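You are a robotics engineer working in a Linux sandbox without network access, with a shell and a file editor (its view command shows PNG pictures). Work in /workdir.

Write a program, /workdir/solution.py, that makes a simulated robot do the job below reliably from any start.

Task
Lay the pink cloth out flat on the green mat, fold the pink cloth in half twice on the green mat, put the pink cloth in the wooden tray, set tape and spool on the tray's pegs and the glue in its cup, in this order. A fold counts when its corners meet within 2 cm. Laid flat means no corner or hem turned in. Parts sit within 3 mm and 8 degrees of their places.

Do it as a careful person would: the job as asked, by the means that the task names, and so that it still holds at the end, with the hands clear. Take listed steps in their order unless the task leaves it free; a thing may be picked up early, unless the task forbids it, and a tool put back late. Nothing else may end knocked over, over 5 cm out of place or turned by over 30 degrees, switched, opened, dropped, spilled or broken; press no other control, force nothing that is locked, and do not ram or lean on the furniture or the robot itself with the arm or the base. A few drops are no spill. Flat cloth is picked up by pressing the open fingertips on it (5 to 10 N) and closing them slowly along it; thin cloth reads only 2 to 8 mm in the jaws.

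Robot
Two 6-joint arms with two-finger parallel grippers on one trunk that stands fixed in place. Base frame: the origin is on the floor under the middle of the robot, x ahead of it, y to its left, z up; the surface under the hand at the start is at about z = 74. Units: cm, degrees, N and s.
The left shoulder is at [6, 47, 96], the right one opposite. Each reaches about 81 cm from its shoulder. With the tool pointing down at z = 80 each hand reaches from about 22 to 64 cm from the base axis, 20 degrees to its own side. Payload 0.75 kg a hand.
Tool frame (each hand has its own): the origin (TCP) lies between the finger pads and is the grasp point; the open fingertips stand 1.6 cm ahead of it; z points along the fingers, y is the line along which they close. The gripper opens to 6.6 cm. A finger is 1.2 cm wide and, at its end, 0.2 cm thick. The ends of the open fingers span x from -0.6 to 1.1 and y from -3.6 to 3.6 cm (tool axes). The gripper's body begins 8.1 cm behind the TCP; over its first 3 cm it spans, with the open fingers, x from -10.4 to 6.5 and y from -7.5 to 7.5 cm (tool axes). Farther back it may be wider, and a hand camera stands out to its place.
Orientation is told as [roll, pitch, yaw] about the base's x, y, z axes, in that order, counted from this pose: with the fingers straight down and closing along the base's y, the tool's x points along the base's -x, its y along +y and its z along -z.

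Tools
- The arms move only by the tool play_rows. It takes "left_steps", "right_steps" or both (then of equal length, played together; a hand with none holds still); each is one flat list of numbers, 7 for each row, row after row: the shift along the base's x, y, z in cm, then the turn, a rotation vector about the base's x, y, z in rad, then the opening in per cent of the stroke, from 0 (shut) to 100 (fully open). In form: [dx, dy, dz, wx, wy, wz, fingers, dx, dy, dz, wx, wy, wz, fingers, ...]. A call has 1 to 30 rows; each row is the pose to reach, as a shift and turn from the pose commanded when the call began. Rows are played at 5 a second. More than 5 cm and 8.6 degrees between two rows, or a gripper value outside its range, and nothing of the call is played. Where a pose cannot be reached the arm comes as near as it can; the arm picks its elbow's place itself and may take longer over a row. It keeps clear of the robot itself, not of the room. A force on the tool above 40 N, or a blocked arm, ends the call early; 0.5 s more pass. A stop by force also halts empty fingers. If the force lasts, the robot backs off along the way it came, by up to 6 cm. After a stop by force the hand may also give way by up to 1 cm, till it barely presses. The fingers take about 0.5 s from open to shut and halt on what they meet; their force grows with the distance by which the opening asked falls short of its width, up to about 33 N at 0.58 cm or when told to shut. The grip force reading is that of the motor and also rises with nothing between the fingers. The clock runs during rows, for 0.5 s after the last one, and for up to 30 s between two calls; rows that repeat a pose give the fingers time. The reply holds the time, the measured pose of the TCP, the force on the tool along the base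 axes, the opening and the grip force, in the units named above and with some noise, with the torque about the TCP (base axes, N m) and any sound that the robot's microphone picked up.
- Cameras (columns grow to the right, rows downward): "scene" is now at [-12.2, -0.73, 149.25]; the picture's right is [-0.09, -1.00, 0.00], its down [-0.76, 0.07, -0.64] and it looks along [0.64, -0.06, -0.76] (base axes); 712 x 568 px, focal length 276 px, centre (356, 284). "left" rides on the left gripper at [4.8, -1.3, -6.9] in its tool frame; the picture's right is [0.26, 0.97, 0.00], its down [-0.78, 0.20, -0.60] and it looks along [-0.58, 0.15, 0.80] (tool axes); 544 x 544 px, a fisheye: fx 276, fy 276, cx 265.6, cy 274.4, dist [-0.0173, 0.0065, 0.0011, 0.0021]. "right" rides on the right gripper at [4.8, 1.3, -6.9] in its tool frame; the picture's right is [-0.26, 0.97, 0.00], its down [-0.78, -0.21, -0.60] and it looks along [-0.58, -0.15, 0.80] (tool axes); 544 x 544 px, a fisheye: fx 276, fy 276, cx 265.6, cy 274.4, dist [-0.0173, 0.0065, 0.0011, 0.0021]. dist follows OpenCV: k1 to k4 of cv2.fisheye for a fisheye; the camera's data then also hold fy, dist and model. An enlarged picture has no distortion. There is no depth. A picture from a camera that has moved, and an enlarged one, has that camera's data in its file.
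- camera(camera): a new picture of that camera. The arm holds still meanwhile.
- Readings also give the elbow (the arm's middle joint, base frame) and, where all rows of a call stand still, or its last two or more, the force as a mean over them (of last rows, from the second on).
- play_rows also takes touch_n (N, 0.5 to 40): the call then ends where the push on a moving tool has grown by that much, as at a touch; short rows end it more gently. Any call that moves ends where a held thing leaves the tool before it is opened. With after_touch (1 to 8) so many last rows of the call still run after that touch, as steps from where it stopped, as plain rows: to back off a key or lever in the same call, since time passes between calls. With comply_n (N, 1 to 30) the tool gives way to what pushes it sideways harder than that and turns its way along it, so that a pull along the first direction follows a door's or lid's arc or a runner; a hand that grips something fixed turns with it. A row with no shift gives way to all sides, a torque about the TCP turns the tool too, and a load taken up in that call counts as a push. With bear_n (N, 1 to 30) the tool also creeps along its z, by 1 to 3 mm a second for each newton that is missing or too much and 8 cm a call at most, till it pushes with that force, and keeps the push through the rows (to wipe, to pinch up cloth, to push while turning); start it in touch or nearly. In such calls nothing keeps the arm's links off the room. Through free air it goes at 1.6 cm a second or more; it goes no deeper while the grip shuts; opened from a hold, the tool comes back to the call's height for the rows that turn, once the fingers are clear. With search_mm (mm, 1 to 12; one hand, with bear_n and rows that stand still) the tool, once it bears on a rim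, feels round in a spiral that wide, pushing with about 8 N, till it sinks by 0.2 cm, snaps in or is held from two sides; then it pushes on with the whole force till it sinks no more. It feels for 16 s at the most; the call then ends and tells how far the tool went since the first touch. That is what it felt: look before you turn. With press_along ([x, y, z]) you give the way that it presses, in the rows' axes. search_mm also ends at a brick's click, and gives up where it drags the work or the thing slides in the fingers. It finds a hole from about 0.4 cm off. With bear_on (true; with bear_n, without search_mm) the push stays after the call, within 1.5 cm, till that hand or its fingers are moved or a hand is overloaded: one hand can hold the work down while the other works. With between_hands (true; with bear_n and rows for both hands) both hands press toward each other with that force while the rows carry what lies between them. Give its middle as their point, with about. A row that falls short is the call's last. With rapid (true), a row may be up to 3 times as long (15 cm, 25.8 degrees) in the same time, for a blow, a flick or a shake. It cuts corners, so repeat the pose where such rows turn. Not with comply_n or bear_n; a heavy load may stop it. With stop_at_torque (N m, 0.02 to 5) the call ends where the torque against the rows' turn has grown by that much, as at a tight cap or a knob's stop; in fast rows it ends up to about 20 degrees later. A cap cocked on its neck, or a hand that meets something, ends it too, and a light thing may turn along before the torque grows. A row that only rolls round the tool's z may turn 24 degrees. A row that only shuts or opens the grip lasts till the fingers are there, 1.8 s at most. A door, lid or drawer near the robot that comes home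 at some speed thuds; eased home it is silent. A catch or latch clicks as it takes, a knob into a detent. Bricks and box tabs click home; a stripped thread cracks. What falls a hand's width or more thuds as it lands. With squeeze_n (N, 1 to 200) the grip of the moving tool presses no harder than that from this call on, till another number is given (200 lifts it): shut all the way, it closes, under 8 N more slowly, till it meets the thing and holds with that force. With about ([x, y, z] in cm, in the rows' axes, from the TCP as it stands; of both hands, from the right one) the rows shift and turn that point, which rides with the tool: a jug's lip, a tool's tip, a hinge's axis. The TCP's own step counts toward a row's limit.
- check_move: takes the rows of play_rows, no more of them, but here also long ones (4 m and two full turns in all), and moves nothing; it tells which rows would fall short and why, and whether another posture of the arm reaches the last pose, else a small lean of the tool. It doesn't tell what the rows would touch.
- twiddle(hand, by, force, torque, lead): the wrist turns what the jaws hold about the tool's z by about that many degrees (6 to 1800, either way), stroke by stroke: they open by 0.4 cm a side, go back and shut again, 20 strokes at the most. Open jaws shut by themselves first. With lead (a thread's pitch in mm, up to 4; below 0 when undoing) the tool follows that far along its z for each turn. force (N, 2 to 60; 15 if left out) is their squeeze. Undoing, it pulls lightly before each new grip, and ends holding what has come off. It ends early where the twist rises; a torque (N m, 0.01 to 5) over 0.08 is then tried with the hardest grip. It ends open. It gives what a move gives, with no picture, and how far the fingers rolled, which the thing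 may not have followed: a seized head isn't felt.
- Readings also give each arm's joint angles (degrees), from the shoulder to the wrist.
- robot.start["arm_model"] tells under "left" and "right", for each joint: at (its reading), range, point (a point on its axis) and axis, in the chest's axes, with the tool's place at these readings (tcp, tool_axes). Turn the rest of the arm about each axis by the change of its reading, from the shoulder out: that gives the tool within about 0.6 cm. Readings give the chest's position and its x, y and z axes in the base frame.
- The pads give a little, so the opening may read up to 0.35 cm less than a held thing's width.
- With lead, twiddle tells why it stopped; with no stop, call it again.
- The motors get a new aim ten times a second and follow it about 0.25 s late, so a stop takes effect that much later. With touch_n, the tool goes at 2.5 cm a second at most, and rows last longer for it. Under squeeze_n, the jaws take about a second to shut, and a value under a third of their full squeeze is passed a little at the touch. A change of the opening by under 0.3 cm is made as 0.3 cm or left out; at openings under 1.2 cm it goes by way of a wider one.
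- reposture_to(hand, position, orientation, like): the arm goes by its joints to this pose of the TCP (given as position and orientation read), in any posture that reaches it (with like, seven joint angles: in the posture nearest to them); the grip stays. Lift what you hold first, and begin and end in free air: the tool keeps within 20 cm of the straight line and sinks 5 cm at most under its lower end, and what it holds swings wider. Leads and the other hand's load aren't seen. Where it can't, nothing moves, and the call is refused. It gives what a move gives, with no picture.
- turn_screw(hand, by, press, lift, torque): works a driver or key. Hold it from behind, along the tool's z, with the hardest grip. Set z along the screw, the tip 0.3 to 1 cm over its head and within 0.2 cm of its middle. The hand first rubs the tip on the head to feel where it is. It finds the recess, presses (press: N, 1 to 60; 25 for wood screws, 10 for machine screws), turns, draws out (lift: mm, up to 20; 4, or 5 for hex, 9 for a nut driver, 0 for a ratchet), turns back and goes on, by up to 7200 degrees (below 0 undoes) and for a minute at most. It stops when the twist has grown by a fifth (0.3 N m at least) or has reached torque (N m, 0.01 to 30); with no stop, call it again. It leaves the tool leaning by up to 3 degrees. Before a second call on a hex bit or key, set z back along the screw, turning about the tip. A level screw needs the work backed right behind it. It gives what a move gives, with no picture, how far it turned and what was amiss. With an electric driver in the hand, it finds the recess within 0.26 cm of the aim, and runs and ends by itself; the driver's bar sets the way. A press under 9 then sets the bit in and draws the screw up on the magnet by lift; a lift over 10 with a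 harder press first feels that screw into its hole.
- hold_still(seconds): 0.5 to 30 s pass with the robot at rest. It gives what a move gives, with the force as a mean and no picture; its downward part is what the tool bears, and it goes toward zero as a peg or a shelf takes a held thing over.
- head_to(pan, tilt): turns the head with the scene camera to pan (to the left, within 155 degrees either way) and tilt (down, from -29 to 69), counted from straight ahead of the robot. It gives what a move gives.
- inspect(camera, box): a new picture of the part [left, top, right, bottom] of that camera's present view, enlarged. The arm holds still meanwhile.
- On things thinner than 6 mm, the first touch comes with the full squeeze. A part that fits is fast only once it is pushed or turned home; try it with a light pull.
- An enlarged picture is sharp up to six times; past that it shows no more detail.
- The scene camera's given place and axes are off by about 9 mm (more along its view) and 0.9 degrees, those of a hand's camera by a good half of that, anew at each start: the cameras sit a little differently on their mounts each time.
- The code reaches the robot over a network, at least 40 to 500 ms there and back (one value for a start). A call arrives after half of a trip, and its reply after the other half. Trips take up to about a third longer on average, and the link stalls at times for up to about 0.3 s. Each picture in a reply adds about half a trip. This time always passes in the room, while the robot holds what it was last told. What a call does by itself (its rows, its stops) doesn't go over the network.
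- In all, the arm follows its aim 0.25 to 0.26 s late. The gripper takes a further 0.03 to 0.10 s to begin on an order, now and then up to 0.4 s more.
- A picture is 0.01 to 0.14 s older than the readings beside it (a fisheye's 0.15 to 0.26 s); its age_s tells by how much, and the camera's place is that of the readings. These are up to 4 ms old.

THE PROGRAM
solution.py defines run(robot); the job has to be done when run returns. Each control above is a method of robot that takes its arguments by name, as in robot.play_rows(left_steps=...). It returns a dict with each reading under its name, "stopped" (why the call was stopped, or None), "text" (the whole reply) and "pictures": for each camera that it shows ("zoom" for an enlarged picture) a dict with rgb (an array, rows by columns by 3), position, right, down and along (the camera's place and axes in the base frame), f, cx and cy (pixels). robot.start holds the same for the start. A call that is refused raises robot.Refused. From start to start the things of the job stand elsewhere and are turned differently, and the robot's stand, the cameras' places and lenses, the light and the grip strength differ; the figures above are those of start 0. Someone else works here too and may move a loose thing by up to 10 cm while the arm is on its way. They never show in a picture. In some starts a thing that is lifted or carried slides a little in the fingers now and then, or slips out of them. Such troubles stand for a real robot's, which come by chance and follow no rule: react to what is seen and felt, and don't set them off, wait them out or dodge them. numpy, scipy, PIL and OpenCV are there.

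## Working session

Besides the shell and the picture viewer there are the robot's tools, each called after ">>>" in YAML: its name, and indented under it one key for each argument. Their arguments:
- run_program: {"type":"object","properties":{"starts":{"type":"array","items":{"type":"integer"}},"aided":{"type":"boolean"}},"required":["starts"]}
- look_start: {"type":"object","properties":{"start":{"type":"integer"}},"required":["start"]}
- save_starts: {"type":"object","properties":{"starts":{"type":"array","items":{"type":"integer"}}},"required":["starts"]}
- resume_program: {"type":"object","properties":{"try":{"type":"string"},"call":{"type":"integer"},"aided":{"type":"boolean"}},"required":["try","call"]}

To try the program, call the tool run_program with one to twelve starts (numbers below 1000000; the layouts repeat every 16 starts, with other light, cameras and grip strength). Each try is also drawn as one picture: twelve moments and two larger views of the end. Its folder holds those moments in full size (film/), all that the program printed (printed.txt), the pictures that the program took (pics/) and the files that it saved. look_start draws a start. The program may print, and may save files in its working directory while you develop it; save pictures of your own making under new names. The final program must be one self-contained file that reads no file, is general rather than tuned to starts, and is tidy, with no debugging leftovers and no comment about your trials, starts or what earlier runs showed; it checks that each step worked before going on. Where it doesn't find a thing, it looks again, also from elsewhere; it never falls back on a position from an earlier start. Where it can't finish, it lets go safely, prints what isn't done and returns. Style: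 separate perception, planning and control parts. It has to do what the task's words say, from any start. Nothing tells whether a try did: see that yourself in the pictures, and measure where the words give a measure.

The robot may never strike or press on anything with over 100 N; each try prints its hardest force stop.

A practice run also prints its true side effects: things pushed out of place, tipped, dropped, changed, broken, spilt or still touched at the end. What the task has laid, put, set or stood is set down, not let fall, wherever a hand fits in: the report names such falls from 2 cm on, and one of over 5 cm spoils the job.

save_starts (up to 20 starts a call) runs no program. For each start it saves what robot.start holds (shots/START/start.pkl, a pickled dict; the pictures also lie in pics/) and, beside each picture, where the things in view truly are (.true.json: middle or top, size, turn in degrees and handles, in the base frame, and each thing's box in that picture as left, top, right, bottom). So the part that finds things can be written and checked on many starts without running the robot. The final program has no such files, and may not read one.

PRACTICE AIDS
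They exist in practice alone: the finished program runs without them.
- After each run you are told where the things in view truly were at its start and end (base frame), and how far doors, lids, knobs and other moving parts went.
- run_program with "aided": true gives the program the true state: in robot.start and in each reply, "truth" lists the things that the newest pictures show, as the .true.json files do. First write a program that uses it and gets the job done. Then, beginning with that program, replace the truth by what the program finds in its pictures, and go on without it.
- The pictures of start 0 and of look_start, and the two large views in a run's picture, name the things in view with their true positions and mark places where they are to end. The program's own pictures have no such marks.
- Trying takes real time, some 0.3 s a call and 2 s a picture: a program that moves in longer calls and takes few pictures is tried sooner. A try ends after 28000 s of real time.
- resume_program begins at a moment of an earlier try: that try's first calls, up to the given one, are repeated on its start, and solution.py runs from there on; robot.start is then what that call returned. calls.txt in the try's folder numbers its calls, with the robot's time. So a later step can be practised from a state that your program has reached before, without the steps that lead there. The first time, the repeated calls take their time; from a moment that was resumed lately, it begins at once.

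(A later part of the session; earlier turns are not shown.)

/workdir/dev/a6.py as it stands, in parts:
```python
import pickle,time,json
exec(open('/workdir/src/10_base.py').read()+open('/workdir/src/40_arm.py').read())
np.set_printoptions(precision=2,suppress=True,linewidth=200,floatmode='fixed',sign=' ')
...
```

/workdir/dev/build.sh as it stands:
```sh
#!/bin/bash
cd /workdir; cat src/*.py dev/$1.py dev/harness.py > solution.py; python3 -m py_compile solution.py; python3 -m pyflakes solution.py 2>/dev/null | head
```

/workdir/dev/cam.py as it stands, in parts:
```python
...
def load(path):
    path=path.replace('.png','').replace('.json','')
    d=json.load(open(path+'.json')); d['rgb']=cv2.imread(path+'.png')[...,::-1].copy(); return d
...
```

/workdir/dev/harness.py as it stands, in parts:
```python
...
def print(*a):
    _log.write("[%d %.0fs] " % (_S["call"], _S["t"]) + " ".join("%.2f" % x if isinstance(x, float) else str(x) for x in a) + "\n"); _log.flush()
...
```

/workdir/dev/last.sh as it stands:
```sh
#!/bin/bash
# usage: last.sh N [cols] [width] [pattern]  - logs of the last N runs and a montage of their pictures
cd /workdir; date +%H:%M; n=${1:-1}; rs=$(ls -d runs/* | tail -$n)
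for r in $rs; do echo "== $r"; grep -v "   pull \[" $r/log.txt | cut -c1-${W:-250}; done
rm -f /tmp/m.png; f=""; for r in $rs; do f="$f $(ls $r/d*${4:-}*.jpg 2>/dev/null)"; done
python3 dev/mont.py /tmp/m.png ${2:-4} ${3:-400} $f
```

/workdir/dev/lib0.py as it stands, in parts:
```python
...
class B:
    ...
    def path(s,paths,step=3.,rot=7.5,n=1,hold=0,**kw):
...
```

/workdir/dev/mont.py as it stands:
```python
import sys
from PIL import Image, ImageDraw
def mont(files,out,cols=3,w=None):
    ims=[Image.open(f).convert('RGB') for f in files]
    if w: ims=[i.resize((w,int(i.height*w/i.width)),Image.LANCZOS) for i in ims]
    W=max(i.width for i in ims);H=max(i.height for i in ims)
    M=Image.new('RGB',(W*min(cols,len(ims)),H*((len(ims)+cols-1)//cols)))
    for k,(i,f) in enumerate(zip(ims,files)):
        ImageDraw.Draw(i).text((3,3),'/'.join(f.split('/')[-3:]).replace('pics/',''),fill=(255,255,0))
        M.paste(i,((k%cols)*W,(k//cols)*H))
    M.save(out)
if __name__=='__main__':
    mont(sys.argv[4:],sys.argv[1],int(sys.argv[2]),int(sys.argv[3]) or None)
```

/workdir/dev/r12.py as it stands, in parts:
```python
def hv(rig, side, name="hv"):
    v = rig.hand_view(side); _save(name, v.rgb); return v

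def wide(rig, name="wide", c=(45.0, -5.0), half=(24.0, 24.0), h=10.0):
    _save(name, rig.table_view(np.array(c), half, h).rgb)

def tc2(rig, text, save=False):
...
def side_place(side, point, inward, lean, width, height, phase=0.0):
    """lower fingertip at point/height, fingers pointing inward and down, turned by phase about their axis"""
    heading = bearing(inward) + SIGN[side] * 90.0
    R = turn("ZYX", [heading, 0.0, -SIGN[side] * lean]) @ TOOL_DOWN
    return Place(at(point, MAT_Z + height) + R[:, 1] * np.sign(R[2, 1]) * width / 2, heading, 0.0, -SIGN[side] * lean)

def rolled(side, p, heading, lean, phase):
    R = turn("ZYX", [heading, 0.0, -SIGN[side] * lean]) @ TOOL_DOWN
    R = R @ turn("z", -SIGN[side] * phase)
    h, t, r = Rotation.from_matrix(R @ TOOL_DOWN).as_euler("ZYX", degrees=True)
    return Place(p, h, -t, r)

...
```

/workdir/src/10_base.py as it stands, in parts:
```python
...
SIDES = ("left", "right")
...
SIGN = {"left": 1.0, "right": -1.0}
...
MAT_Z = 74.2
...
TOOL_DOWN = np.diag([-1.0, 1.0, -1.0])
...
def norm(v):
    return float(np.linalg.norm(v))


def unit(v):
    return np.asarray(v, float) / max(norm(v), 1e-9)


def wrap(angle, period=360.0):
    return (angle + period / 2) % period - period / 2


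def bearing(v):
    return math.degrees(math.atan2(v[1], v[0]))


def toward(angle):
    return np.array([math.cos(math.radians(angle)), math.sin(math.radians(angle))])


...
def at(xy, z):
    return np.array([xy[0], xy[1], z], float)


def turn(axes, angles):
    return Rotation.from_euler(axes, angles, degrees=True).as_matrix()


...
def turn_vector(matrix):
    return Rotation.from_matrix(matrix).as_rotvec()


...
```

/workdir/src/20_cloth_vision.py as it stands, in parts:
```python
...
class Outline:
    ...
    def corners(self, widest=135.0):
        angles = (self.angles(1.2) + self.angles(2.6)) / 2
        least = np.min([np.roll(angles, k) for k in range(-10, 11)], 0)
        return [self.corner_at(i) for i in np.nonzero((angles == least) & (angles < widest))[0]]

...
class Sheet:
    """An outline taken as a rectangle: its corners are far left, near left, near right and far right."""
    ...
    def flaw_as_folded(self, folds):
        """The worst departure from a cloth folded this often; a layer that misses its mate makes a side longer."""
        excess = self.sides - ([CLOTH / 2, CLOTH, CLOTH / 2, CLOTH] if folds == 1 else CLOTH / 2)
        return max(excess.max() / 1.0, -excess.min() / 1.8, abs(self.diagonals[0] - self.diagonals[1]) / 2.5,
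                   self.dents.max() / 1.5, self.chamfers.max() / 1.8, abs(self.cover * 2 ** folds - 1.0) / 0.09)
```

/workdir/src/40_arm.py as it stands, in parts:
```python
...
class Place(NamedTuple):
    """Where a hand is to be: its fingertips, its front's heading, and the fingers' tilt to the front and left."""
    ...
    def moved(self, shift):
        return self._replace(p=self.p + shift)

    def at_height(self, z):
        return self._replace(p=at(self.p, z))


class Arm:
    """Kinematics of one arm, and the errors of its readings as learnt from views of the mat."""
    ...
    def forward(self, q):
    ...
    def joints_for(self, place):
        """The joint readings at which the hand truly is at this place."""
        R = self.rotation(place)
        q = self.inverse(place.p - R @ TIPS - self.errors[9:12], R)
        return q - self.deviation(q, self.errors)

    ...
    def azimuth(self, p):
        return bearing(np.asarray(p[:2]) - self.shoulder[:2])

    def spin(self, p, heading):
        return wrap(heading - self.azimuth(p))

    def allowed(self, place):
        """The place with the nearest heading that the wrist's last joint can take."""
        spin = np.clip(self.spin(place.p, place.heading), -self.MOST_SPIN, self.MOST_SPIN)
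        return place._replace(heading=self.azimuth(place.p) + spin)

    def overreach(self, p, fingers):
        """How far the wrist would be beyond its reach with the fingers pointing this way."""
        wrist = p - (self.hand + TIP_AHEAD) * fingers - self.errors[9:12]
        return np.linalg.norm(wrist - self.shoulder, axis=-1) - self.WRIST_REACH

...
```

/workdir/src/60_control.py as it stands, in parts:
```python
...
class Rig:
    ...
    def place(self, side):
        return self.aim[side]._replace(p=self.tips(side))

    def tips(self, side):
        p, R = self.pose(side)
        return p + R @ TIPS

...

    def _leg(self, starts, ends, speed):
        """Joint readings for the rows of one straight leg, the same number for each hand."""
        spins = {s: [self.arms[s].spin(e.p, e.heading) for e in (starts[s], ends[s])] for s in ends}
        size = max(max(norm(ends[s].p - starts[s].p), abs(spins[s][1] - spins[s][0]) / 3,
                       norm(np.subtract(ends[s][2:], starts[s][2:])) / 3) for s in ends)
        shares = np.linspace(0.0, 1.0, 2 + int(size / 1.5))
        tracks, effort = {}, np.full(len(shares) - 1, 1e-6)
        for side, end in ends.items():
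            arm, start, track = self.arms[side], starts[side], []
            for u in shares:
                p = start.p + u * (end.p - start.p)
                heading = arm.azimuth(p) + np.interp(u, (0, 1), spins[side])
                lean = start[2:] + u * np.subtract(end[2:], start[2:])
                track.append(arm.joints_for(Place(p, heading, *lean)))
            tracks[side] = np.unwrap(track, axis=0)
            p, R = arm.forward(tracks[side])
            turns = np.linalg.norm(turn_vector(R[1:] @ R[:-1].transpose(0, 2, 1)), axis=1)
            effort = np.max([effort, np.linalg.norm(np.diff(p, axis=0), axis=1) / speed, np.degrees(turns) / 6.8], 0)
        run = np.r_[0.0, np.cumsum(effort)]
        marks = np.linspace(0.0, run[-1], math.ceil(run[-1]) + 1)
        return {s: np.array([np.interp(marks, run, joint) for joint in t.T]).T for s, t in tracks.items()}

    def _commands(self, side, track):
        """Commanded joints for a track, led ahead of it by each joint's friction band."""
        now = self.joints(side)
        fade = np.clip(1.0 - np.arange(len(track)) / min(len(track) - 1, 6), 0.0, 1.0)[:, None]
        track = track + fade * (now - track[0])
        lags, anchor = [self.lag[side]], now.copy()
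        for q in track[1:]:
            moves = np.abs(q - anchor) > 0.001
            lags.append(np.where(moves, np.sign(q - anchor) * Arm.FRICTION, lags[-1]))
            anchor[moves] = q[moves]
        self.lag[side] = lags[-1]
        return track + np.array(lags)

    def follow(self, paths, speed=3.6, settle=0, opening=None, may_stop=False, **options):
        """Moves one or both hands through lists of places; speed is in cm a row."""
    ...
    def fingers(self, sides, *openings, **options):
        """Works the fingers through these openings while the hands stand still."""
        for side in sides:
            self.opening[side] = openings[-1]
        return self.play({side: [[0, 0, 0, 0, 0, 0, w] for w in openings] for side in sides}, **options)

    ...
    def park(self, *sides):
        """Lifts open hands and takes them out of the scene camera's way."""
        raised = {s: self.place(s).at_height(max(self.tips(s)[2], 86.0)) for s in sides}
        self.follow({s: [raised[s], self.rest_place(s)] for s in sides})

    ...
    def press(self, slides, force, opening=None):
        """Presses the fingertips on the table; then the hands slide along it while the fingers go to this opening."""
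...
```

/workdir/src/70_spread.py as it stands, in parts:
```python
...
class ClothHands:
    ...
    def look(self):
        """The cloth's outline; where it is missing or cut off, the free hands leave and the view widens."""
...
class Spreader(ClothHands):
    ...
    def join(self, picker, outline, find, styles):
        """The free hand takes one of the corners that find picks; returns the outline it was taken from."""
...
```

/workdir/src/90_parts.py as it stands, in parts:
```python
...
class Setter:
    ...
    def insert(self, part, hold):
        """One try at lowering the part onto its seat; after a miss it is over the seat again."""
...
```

```bash
cd /workdir && cut -c1-250 runs/084_start7/log.txt; python3 dev/mont.py /tmp/m.png 4 400 runs/084_start7/d*.jpg runs/087_start7/d*.jpg;  cut -c1-250 runs/087_start7/log.txt
```

```text
[1 217s] shapes(w,[(9,[[0,0,4],[0,0,8]]),(6,[[0,0,4],[0,0,8]]),(3,[[0,0,6],[0,3,12]])])
[3 218s]   look d001_scene.jpg cover 0.49 [[29.6, 4.6, 74.3], [29.9, 5.0, 74.3], [64.5, 2.9, 74.7], [63.5, 1.8, 75.4]] 0.49
[5 228s]     pressed [('right', array([37.95, -7.09, 75.65]), [-3.9, -3.1, 7.0])]
[6 234s] scooped [0.26 3.49 1.21] 0.31
[9 240s]   TC lift L [ 0.9  1.2 -0.5] R [0.4 0.  0. ] A-B [34.55 -1.2   0.75] gap 35.2 at [63.25  4.29  0.5 ] [array([31.7, 11.6,  5.1]), array([37.5, -7.4,  4.8])] [6.6, 0.31]
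[13 243s]   TC lift L [ 1.   1.2 -0.4] R [0.4 0.2 0. ] A-B [33.6  2.9  0.8] gap 34.5 at [62.05  3.29  0.6 ] [array([31.7, 11.6,  5. ]), array([37.9, -6.8,  9.3])] [6.6, 0.31]
[20 252s]   look d006_scene.jpg cover 0.41 [[27.7, -2.1, 74.3], [28.1, -1.7, 74.3], [62.3, 1.4, 74.7], [61.3, 0.2, 75.3]] 0.42
[23 263s]     pressed [('right', array([36.71, -7.1 , 75.69]), [-1.8, -3.5, 5.8])]
[24 270s] scooped [0.42 3.39 1.26] 0.26
[27 276s]   TC lift L [ 1.   1.2 -0.5] R [0.5 0.9 0. ] A-B [34.05  3.15  0.75] gap 35.1 at [61.65  3.29  0.5 ] [array([30. ,  5.3,  4.1]), array([36.1, -7.1,  4.8])] [6.6, 0.26]
[31 278s]   TC lift L [ 0.9  1.3 -0.5] R [-0.4  3.   0. ] A-B [31.85  7.95  0.75] gap 33.7 at [60.95  3.39  0.5 ] [array([30. ,  5.3,  4. ]), array([37.1, -7.1,  9.1])] [6.6, 0.26]
[38 288s]   look d011_scene.jpg cover 0.38 [[28.1, -7.3, 74.3], [28.4, -5.2, 74.3], [61.3, 1.5, 74.8], [60.3, 0.2, 75.3]] 0.38
[41 299s]     pressed [('right', array([33.45, -5.58, 75.72]), [-3.1, -4.5, 5.0])]
[42 306s] scooped [1.14 3.63 1.34] 0.34
[45 312s]   TC lift L [ 1.   1.3 -0.4] R [1.4 1.9 0. ] A-B [31.   0.5  0.7] gap 32.3 at [60.95  3.39  0.5 ] [array([30.7,  2.4,  4.5]), array([33. , -5.9,  5.8])] [6.6, 0.26]
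[49 316s]   TC lift L [ 1.1  1.1 -0.4] R [ 1.6  1.4 -0.3] A-B [32.25  0.85 -3.15] gap 33.8 at [60.45  1.99  0.5 ] [array([30.7,  2.5,  4.4]), array([33. , -2.4, 13.1])] [6.6, 0.26]
[56 326s]   TC end L [ 1.2  1.1 -0.4] R [1.7 0.9 0. ] A-B [31.85  3.6   0.7 ] gap 33.6 at [60.45  1.99  0.5 ] [array([33.2, 42.8, 28.3]), array([ 32.4, -43.2,  28.1])] [6.6, 3.04]
[56 326s] real time 259
[1 217s] trace_(w)
[2 217s]   look d001_scene.jpg cover 0.49 [[29.6, 4.6, 74.3], [29.9, 5.0, 74.3], [64.5, 2.9, 74.7], [63.5, 1.8, 75.4]] 0.49
[5 227s]     pressed [('right', array([45.82, -8.14, 75.57]), [-6.3, -3.9, 5.3])]
[6 228s] scooped [0.26 2.62 1.23] 0.18
[8 230s]   TC tent L [ 0.4  0.8 -0.1] R [ 1.8 -0.6  0.1] A-B [32.4 -3.5  0.5] gap 33.7 at [62.65  2.89  0.5 ] [array([32.2, 43.1, 28.5]), array([ 45.6, -10.1,   5.5])] [0.0, 0.18]
[9 230s]   look d002_scene.jpg cover 0.46 [[29.5, 4.4, 74.3], [31.3, 3.8, 74.4], [63.0, 1.0, 74.8], [62.6, 0.2, 74.9]] 0.47
[9 230s] N [46.25  5.29] corner [28.87  6.28]
[19 258s]   TC in L [0.2 0.7 0. ] R [ 1.9 -0.8  0.1] A-B [31.85 -4.05  0.55] gap 33.2 at [62.55  1.99  0.6 ] [array([46.8,  2.4,  1.1]), array([ 45.5, -10.2,   5.8])] [2.99, 0.18]
[21 262s]   TC slid L [ 0.2  0.7 -0.1] R [ 2.  -0.7  0.1] A-B [31.3 -2.1  0.6] gap 32.5 at [61.15  2.89  0.6 ] [array([40.9,  2.1,  1.1]), array([ 45.5, -10.2,   5.8])] [2.99, 0.18]
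[25 264s]   TC slid L [ 0.2  0.7 -0.1] R [ 2.  -0.7  0.1] A-B [32.  -1.3  0.6] gap 33.1 at [61.15  2.89  0.6 ] [array([35.4,  2.4,  1.4]), array([ 45.5, -10.1,   5.9])] [2.99, 0.18]
[29 267s]   TC slid L [ 0.2  0.7 -0.1] R [ 2.  -0.6  0.1] A-B [32.1  -1.25  0.6 ] gap 33.2 at [61.15  2.89  0.6 ] [array([31.7,  2.7,  1.5]), array([ 45.5, -10.1,   5.9])] [2.99, 0.18]
[34 270s]   TC lift L [ 0.2  0.7 -0.1] R [ 2.2 -0.9  0.2] A-B [32.   -0.6  -3.05] gap 33.3 at [61.15  2.89  0.6 ] [array([31.7,  2.9,  4.4]), array([ 45.5, -10.1,   5.9])] [0.1, 0.18]
[36 270s] real time 124
```

View /tmp/m.png

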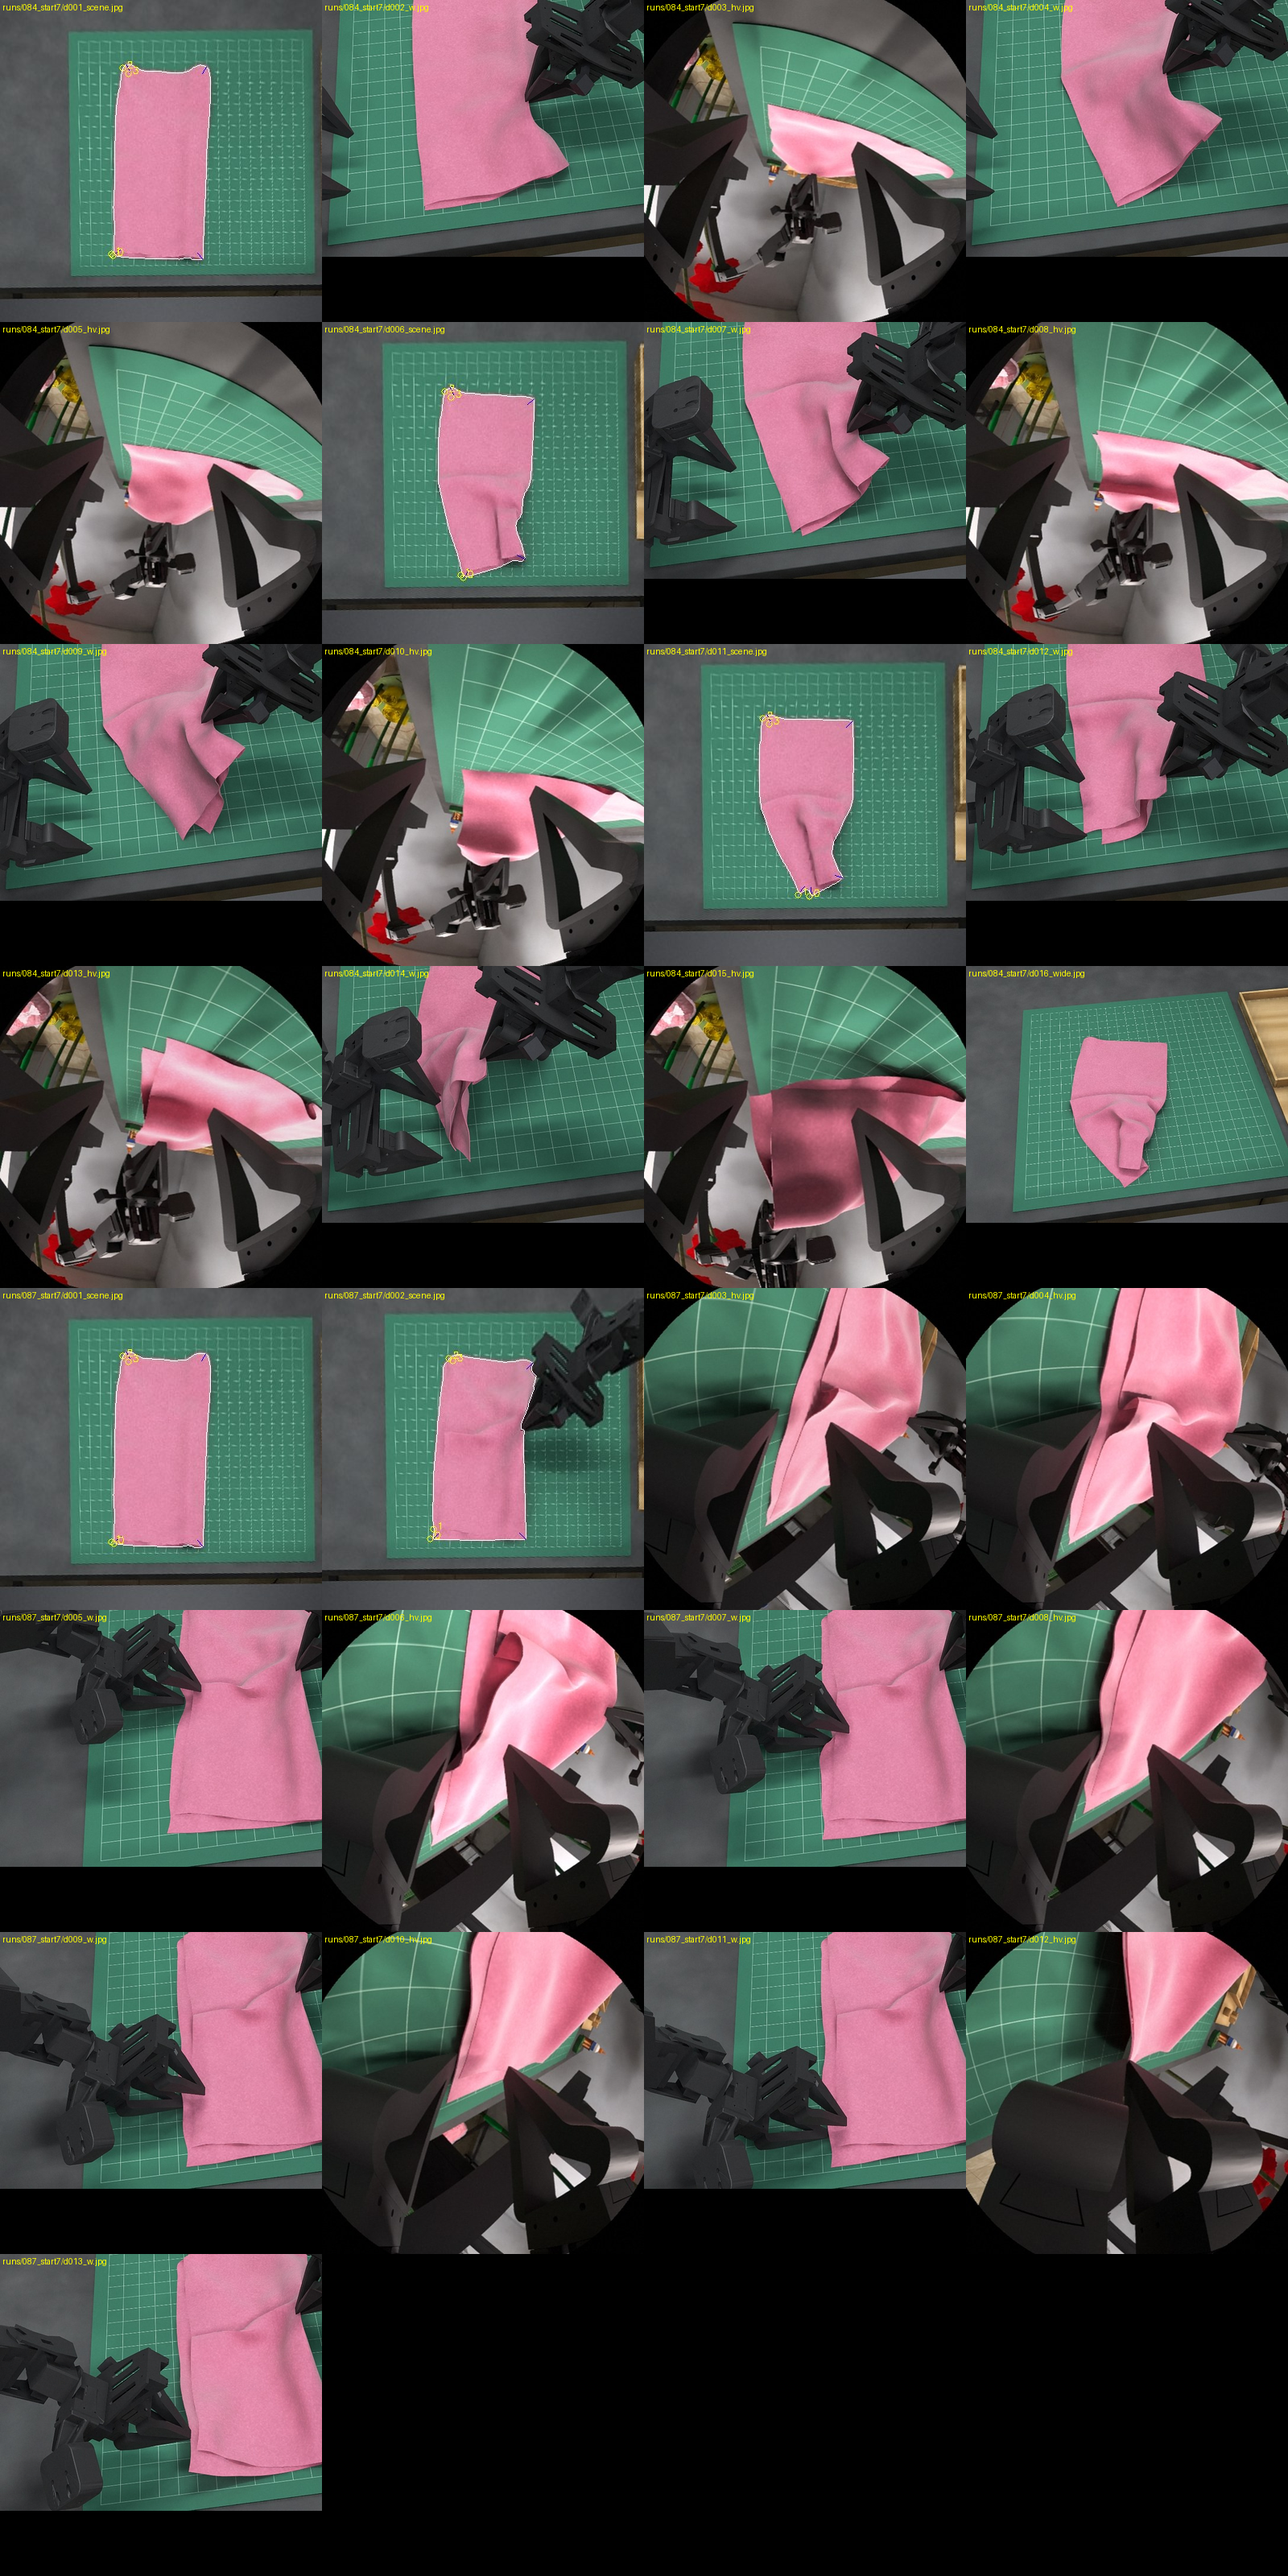

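```bash
cd /workdir && python3 - <<'EOF'
import re
p='src/60_control.py'; s=open(p).read()
old=s[s.index('    def _leg(self'):s.index('    def _commands')]
new='''    def _leg(self, starts, ends, speed):
        """Joint readings for the rows of one straight leg, the same number for each hand."""
        turns = {s: self.arms[s].way_round(starts[s], ends[s]) for s in ends}
        size = max(max(norm(ends[s].p - starts[s].p), abs(turns[s]) / 3,
                       norm(np.subtract(ends[s][2:], starts[s][2:])) / 3) for s in ends)
        count = 2 + int(size / 1.5)
        tracks, effort = {}, np.full(count - 1, 1e-6)
        for side, end in ends.items():
            tracks[side] = self.arms[side].track(starts[side], end, turns[side], count)
            p, R = self.arms[side].forward(tracks[side])
            angles = np.linalg.norm(turn_vector(R[1:] @ R[:-1].transpose(0, 2, 1)), axis=1)
            effort = np.max([effort, np.linalg.norm(np.diff(p, axis=0), axis=1) / speed, np.degrees(angles) / 6.8], 0)
        run = np.r_[0.0, np.cumsum(effort)]
        marks = np.linspace(0.0, run[-1], math.ceil(run[-1]) + 1)
        return {s: np.array([np.interp(marks, run, joint) for joint in t.T]).T for s, t in tracks.items()}

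'''
s=s.replace(old,new); open(p,'w').write(s)
p='src/40_arm.py'; s=open(p).read()
s=s.replace('''    def allowed(self, place):''','''    def track(self, start, end, turning, count):
        """Joint readings along a straight way on which the hand turns by this much against the arm."""
        places = []
        for u in np.linspace(0.0, 1.0, count):
            p = start.p + u * (end.p - start.p)
            heading = self.azimuth(p) + self.spin(start.p, start.heading) + u * turning
            places.append(Place(p, heading, *(start[2:] + u * np.subtract(end[2:], start[2:]))))
        return np.unwrap([self.joints_for(place) for place in places], axis=0)

    def way_round(self, start, end):
        """The turn from one heading to another that keeps the last joint within its range."""
        short = wrap(self.spin(end.p, end.heading) - self.spin(start.p, start.heading))
        last = self.track(start, end, short, 5)[-1, 5]
        return short if abs(last) <= math.pi else short - math.copysign(360.0, last)

    def allowed(self, place):''')
open(p,'w').write(s)
EOF
cat >> dev/r12.py <<'EOF'

def grab(w, a=1.3, b=2.2, push=3.5, ahead=2.9, lean=45.0, width=5.5, depth=2.5, force=2.0, pics=True):
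    rig = w.rig; sh = Sheet(w.look(), rig.mat); tc2(rig, "start")
    c = dict(zip(SIDES, sh.corners[1:3])); n = dict(zip(SIDES, sh.inwards[[0, 2]])); u = {s: toward(bearing(n[s]) + SIGN[s] * 90.0) for s in SIDES}
    def P(*pts, width=width): return {s: [side_place(s, c[s] + x * u[s] + y * n[s], n[s], lean, width, z) for x, y, z in pts] for s in SIDES}
    rig.follow(P((a, b, 9.0), (a, b, 0.9)), opening=width, settle=1); rig.follow(P((a, b, 0.7)), settle=1, speed=1.0)
    rig.press({s: push * u[s] for s in SIDES}, force); print("pushed", [rig.tips(s) - P((a + push, b, 0))[s][0].p for s in SIDES])
    X = a + push + ahead
    rig.follow(P((a + push, b - 0.5, 1.5), (a + push, -2.5, 1.5), (X, -2.5, 1.2), (X, -1.5, 0.7)), speed=1.5, settle=1)
    rig.follow(P((X, -1.2, 0.6)), speed=1.0, settle=1); print("before", [rig.tips(s) - P((X, -1.2, 0.6))[s][0].p for s in SIDES])
    mid = (c["left"] + c["right"]) / 2 + [5, 0]; half = (9.0, norm(c["left"] - c["right"]) / 2 + 5)
    tc2(rig, "rucked")
    if pics: hv(rig, "left"); hv(rig, "right")
    rig.press({s: (1.2 + depth) * n[s] for s in SIDES}, 1.0); tc2(rig, "in")
    if pics: hv(rig, "left"); hv(rig, "right")
    rig.follow(P((X, depth, 0.8), width=2.5), opening=2.5, speed=0.7)
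    if rig.fingers(SIDES, 0.0): rig.fingers(SIDES, 0.0)
    tc2(rig, "shut")
    return sh

def flip(w, back=4.5, lean=45.0, phase=170.0, stretch=0.6, apex=11.0, **k):
    sh = grab(w, **k); rig = w.rig; n = dict(zip(SIDES, sh.inwards[[0, 2]])); u = unit(sh.middles[3] - sh.middles[1]); yaw = bearing(u); v = toward(yaw + 90.0)
    rig.follow({s: [rig.place(s).at_height(MAT_Z + 2.5).moved(at(-d * u - stretch * n[s], 0)) for d in (0.5, back)] for s in SIDES}, speed=1.5, settle=2); tc2(rig, "drawn", True); hv(rig, "left")
    now = Sheet(w.look(), rig.mat); far = dict(zip(SIDES, now.corners[[0, 3]])); g = {s: rig.tips(s)[:2] for s in SIDES}
    tail = {s: sh.sides[j] - (far[s] - g[s]) @ u - 0.4 for s, j in zip(SIDES, (0, 2))}; print("tail", tail, "sides", sh.sides, "far", far)
    goal = {s: g[s] + u * ((far[s] - g[s]) @ u - tail[s]) for s in SIDES}
    def P(t, z, ph): return {s: [rolled(s, at(g[s] + t * (goal[s] - g[s]), MAT_Z + z), yaw, lean, ph)] for s in SIDES}
    for t, z, ph in ((0.1, 6.5, 20), (0.3, apex - 1, 55), (0.5, apex, 90), (0.7, apex - 1.5, 125), (0.88, 6.0, 155), (0.97, 3.5, phase), (1.0, 2.0, phase)):
        rig.follow(P(t, z, ph), speed=2.0, settle=1); tc2(rig, "t %.2f" % t)
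        if t in (0.5, 0.88): wide(rig, "w", (48, -3), (16, 16), 10)
    hv(rig, "left"); hv(rig, "right"); wide(rig, "w", (52, -3), (14, 14), 4)
    rig.fingers(SIDES, 1.2)
    rig.follow({s: [rig.place(s).moved(at(SIGN[s] * d * v, z)) for d, z in ((2.0, 1.0), (4.0, 2.0), (6.0, 6.0))] for s in SIDES}, speed=1.2)
    rig.park(*SIDES); tc2(rig, "free"); wide(rig, "w", (52, -3), (14.0, 14.0), 2.0); Sheet(w.look(), rig.mat).flaw_as_folded(2)
EOF
python3 - <<'EOF'
import pickle,sys
sys.path.insert(0,'/workdir/dev')
src=''.join(open(f).read() for f in sorted(__import__('glob').glob('/workdir/src/*.py')))+open('/workdir/dev/r12.py').read()
g={}; exec(src,g); globals().update(g)
st=pickle.load(open('/workdir/shots/7/start.pkl','rb'))
np.set_printoptions(precision=0,suppress=True,linewidth=200)
for s in SIDES:
    arm=Arm(s,st); prev=None
    for x,z,ph in ((31,2.5,0),(34,6.5,20),(39,10,55),(44,11,90),(49,9.5,125),(54,6,155),(57,2,180)):
        pl=rolled(s,np.array([x,-3+SIGN[s]*6.3,74.2+z]),0.0,45.0,ph)
        print(s,np.array(pl[1:]),np.degrees(arm.joints_for(pl)), prev and round(arm.way_round(prev,pl)), round(float(arm.overreach(pl.p,(turn("ZYX", [pl.heading, -pl.tilt, pl.roll]) @ TOOL_DOWN)[:,2])),1)); prev=pl
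    p=at(arm.shoulder[:2] + 27.0 * toward(-SIGN[s] * 8.0), 102.0); rest=Place(p,arm.azimuth(p))
    w=arm.way_round(pl,rest); print('park',w,np.degrees(arm.track(pl,rest,w,8)[:,5]))
    a=Place(np.array([45,0,80.]),arm.azimuth([45,0])+140); b=a._replace(heading=a.heading-280); w=arm.way_round(a,b); print(w,np.degrees(arm.track(a,b,w,8)[:,5]))
EOF
```

```text
left [  0.  -0. -45.] [-48.  45. 102. -98.  28.  41.] None -20.2
left [ 14. -14. -43.] [-45.  42.  98. -81.  30.   5.] 12 -18.4
left [ 45. -35. -30.] [-40.  42.  88. -65.  36. -45.] 26 -14.6
left [ 90. -45.  -0.] [-37.  47.  77. -58.  42. -86.] 41 -10.6
left [135. -35.  30.] [ -33.   55.   64.  -54.   47. -124.] 41 -6.7
left [162. -17.  42.] [ -31.   67.   48.  -51.   51. -157.] 24 -2.5
left [180.  -0.  45.] [-29.  78.  34. -51.  53. 178.] 377 0.3
park 139.3959293518559 [178. 162. 115.  69.  45.  28.  14.  -0.]
440.0 [-140. -203. -266. -329. -391. -454. -517. -580.]
right [ 0. -0. 45.] [ 42.  41. 112. 101.  33. -52.] None -24.5
right [-14. -14.  43.] [ 38.  37. 107.  84.  34. -15.] -11 -22.4
right [-45. -35.  30.] [34. 37. 98. 69. 39. 35.] -26 -18.3
right [-90. -45.   0.] [30. 41. 87. 61. 44. 77.] -41 -14.0
right [-135.  -35.  -30.] [ 27.  50.  74.  57.  48. 115.] -41 -9.7
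right [-162.  -17.  -42.] [ 25.  61.  60.  55.  52. 147.] -24 -5.3
right [180.  -0. -45.] [ 24.  71.  47.  53.  54. 174.] -17 -2.4
park -503.5295018486136 [174. 337. 382. 435. 494. 565. 651. 720.]
440.0 [-140. -203. -266. -329. -391. -454. -517. -580.]
```

```bash
cd /workdir && sed -i 's/return short if abs(last) <= math.pi else short - math.copysign(360.0, last)/return short if abs(last) <= math.pi else short + math.copysign(360.0, last)/' src/40_arm.py && sed -i 's/phase=170.0, stretch/phase=160.0, stretch/; s/(0.88, 6.0, 155)/(0.88, 6.0, 150)/' dev/r12.py && dev/build.sh r12; printf 'flip(w)\n' > dev/queue
```

```text
(no output)
```

>>> resume_program:
  try: "081_start7"
  call: 104
  aided: true

```text
start 7: the program ran to its end; ended at 270 s after 47 calls; force stops 0; side effects: none; picture: runs/094_start7/film.png
truly, at the start (base frame, cm): pink cloth middle [47.5, 32.1, 76.5], its own corners [[36.7, 33.5, 74.3], [43.6, 27.7, 74.1], [43.6, 23.8, 74.6], [50.9, 37.3, 74.1]], 20% lying open; green mat top [49.0, -10.0, 74.2], turned -90.0 degrees; wooden tray top [56.0, -47.0, 74.5], turned -90.0 degrees; narrow green tape roll middle [29.9, -39.7, 74.8], turned -175.0 degrees; copper wire spool middle [30.6, -46.9, 76.0], turned 172.0 degrees; small white glue bottle middle [30.0, -54.9, 78.7], turned -167.0 degrees; wooden tray middle [51.5, -47.0, 75.7], turned -90.0 degrees
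truly, at the end (base frame, cm): pink cloth middle [50.6, -1.2, 74.8], its own corners [[33.1, 9.9, 74.4], [62.8, 2.1, 76.2], [61.5, 5.7, 74.3], [62.2, 2.8, 75.4]], 35% lying open; green mat top [49.0, -10.0, 74.2], turned -90.0 degrees; wooden tray top [56.0, -47.0, 74.5], turned -90.0 degrees; narrow green tape roll middle [29.9, -39.7, 74.8], turned -175.0 degrees; copper wire spool middle [30.6, -46.9, 76.0], turned 172.0 degrees; small white glue bottle middle [30.0, -54.9, 78.7], turned -167.0 degrees; wooden tray middle [51.5, -47.0, 75.7], turned -90.0 degrees
```

```bash
cd /workdir && dev/last.sh 1 4 400
```

```text
01:16
== runs/094_start7
[1 217s] flip(w)
[2 217s]   look d001_scene.jpg cover 0.49 [[29.6, 4.6, 74.3], [29.9, 5.0, 74.3], [64.5, 2.9, 74.7], [63.5, 1.8, 75.4]] 0.49
[3 217s]   TC start L [ 1.   1.1 -0.7] R [0.3 0.4 0. ] A-B [34.25 -2.45  0.75] gap 34.9 at [64.15  4.79  0.4 ] [array([32.2, 43.1, 28.3]), array([ 32.5, -43.4,  28.4])] [0.0, 0.0]
[6 228s]     pressed [('left', array([33.31,  2.04, 76.5 ]), [-5.4, 4.5, 6.1]), ('right', array([33.49, -5.98, 76.59]), [-4.8, -2.8, 5.1])]
[6 228s] pushed [array([-0.19, -0.2 ,  0.35]), array([-0.11,  0.23,  0.45])]
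[8 231s] before [array([-0.07,  0.09, -0.11]), array([-0.05,  0.27,  0.13])]
[9 231s]   TC rucked L [ 1.   1.1 -0.6] R [0.2 0.6 0. ] A-B [31.4  -2.75  0.8 ] gap 32.1 at [64.15  4.79  0.5 ] [array([36.4,  5.6,  2.3]), array([36.3, -9.5,  2.6])] [5.51, 5.51]
[12 237s]     pressed [('left', array([36.62,  1.64, 76.49]), [-4.2, 6.1, 5.4]), ('right', array([36.26, -5.75, 76.54]), [-4.0, -3.2, 4.8])]
[13 237s]   TC in L [ 1.   1.1 -0.6] R [0.3 0.4 0. ] A-B [30.65 -2.45  0.8 ] gap 31.4 at [64.15  4.79  0.5 ] [array([36.6,  1.6,  2.2]), array([36.3, -5.8,  2.2])] [5.49, 5.51]
[18 241s]   TC shut L [ 1.   1.2 -0.6] R [ 0.7 -0.6  0.1] A-B [30.95 -2.9   0.75] gap 31.9 at [64.15  4.79  0.5 ] [array([36. ,  3.2,  0.8]), array([36.6, -7.7,  0.9])] [0.18, 0.0]
[20 243s]   TC drawn L [-0.9  3.  -1.1] R [ 0.3 -1.3  0.1] A-B [32.6  -2.35  0.5 ] gap 33.5 at [60.85  7.59  0.  ] [array([31.6,  4.2,  1.3]), array([31.8, -7.7,  2.8])] [0.18, 0.0]
[22 243s]   look d008_scene.jpg cover 0.47 [[28.9, 7.2, 74.3], [29.1, 5.9, 74.4], [61.2, 5.7, 74.3], [62.1, 2.7, 75.4]] 0.50
[22 243s] tail {'left': np.float64(3.985497762809475), 'right': np.float64(5.207194116092383)} sides [35.04 16.62 34.75 17.32] far {'left': array([62.42,  8.84]), 'right': array([60.91, -9.95])}
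[24 246s]   TC t 0.10 L [-0.8  2.9 -1.1] R [ 4.3 -2.2  5. ] A-B [30.55 -2.05 -1.95] gap 33.4 at [60.85  7.49  0.  ] [array([34.4,  4. ,  6.5]), array([34.4, -7.7,  6.5])] [0.18, 0.0]
[26 248s]   TC t 0.30 L [-0.8  2.9 -1.1] R [ 8.1 -3.6  9.8] A-B [28.65 -1.35 -4.35] gap 33.4 at [60.85  7.49  0.  ] [array([39.8,  3.9, 10.1]), array([39.1, -8.2,  9.6])] [0.18, 0.0]
[28 251s]   TC t 0.50 L [-0.8  2.9 -1.1] R [13.7 -3.9 11.4] A-B [25.85 -1.2  -5.15] gap 33.4 at [60.85  7.49  0.  ] [array([44.8,  3.8, 10.6]), array([43.9, -8.2, 10.8])] [0.18, 0.0]
[31 253s]   TC t 0.70 L [-0.8  2.9 -1.1] R [19.8 -4.6 11. ] A-B [23.1  -0.45 -4.95] gap 33.7 at [60.85  7.49  0.  ] [array([50.2,  3.5,  9.3]), array([48.6, -8.3,  9.2])] [0.18, 0.0]
[33 255s]   TC t 0.88 L [-0.6  2.9 -1.1] R [24.3 -5.2  6.8] A-B [20.25 -0.15 -4.05] gap 33.0 at [61.15  7.49  0.  ] [array([55. ,  3.5,  5.7]), array([52.8, -8.6,  5.8])] [0.18, 0.0]
[36 257s]   TC t 0.97 L [-0.7  3.  -1.1] R [23.9 -9.   6.3] A-B [17.  -0.9 -2.6] gap 30.1 at [61.15  7.59  0.  ] [array([57.6,  3.2,  3.3]), array([54.9, -8.6,  3.1])] [0.18, 0.0]
[38 258s]   TC t 1.00 L [-0.7  2.9 -1.1] R [25.  -8.9  5.9] A-B [16.25 -1.   -2.4 ] gap 29.9 at [61.15  7.49  0.  ] [array([58.2,  3.2,  2.1]), array([55.7, -8.4,  2.1])] [0.18, 0.0]
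[45 270s]   TC free L [-0.7  2.9 -1.1] R [29.7 -7.8  1.8] A-B [13.9  -1.75 -0.45] gap 30.8 at [61.15  7.59  0.  ] [array([33.3, 42.9, 30.1]), array([ 33.1, -42.9,  29.2])] [1.17, 1.2]
[47 270s]   look d015_scene.jpg cover 0.33 [[33.1, 9.9, 74.4], [62.8, 2.1, 76.2], [61.5, 5.7, 74.3], [62.2, 2.8, 75.4]] 0.35
[47 270s]   folded? 2 flaw 16.32 cover 0.334 sides [33.82 25.5  14.16 17.68] diag [23.77 36.81] dents [1.97 0.2  0.14 0.57] cham [ 2.21  2.47 -0.04 -0.  ] ext 19.6 TRUE gap 30.8 rel [[2.8, 1.2, 0.1], [32.5, -6.6, 1.9], [31.2, -3.0, 0.0], [31.9, -5.9,
[47 270s] real time 122
```

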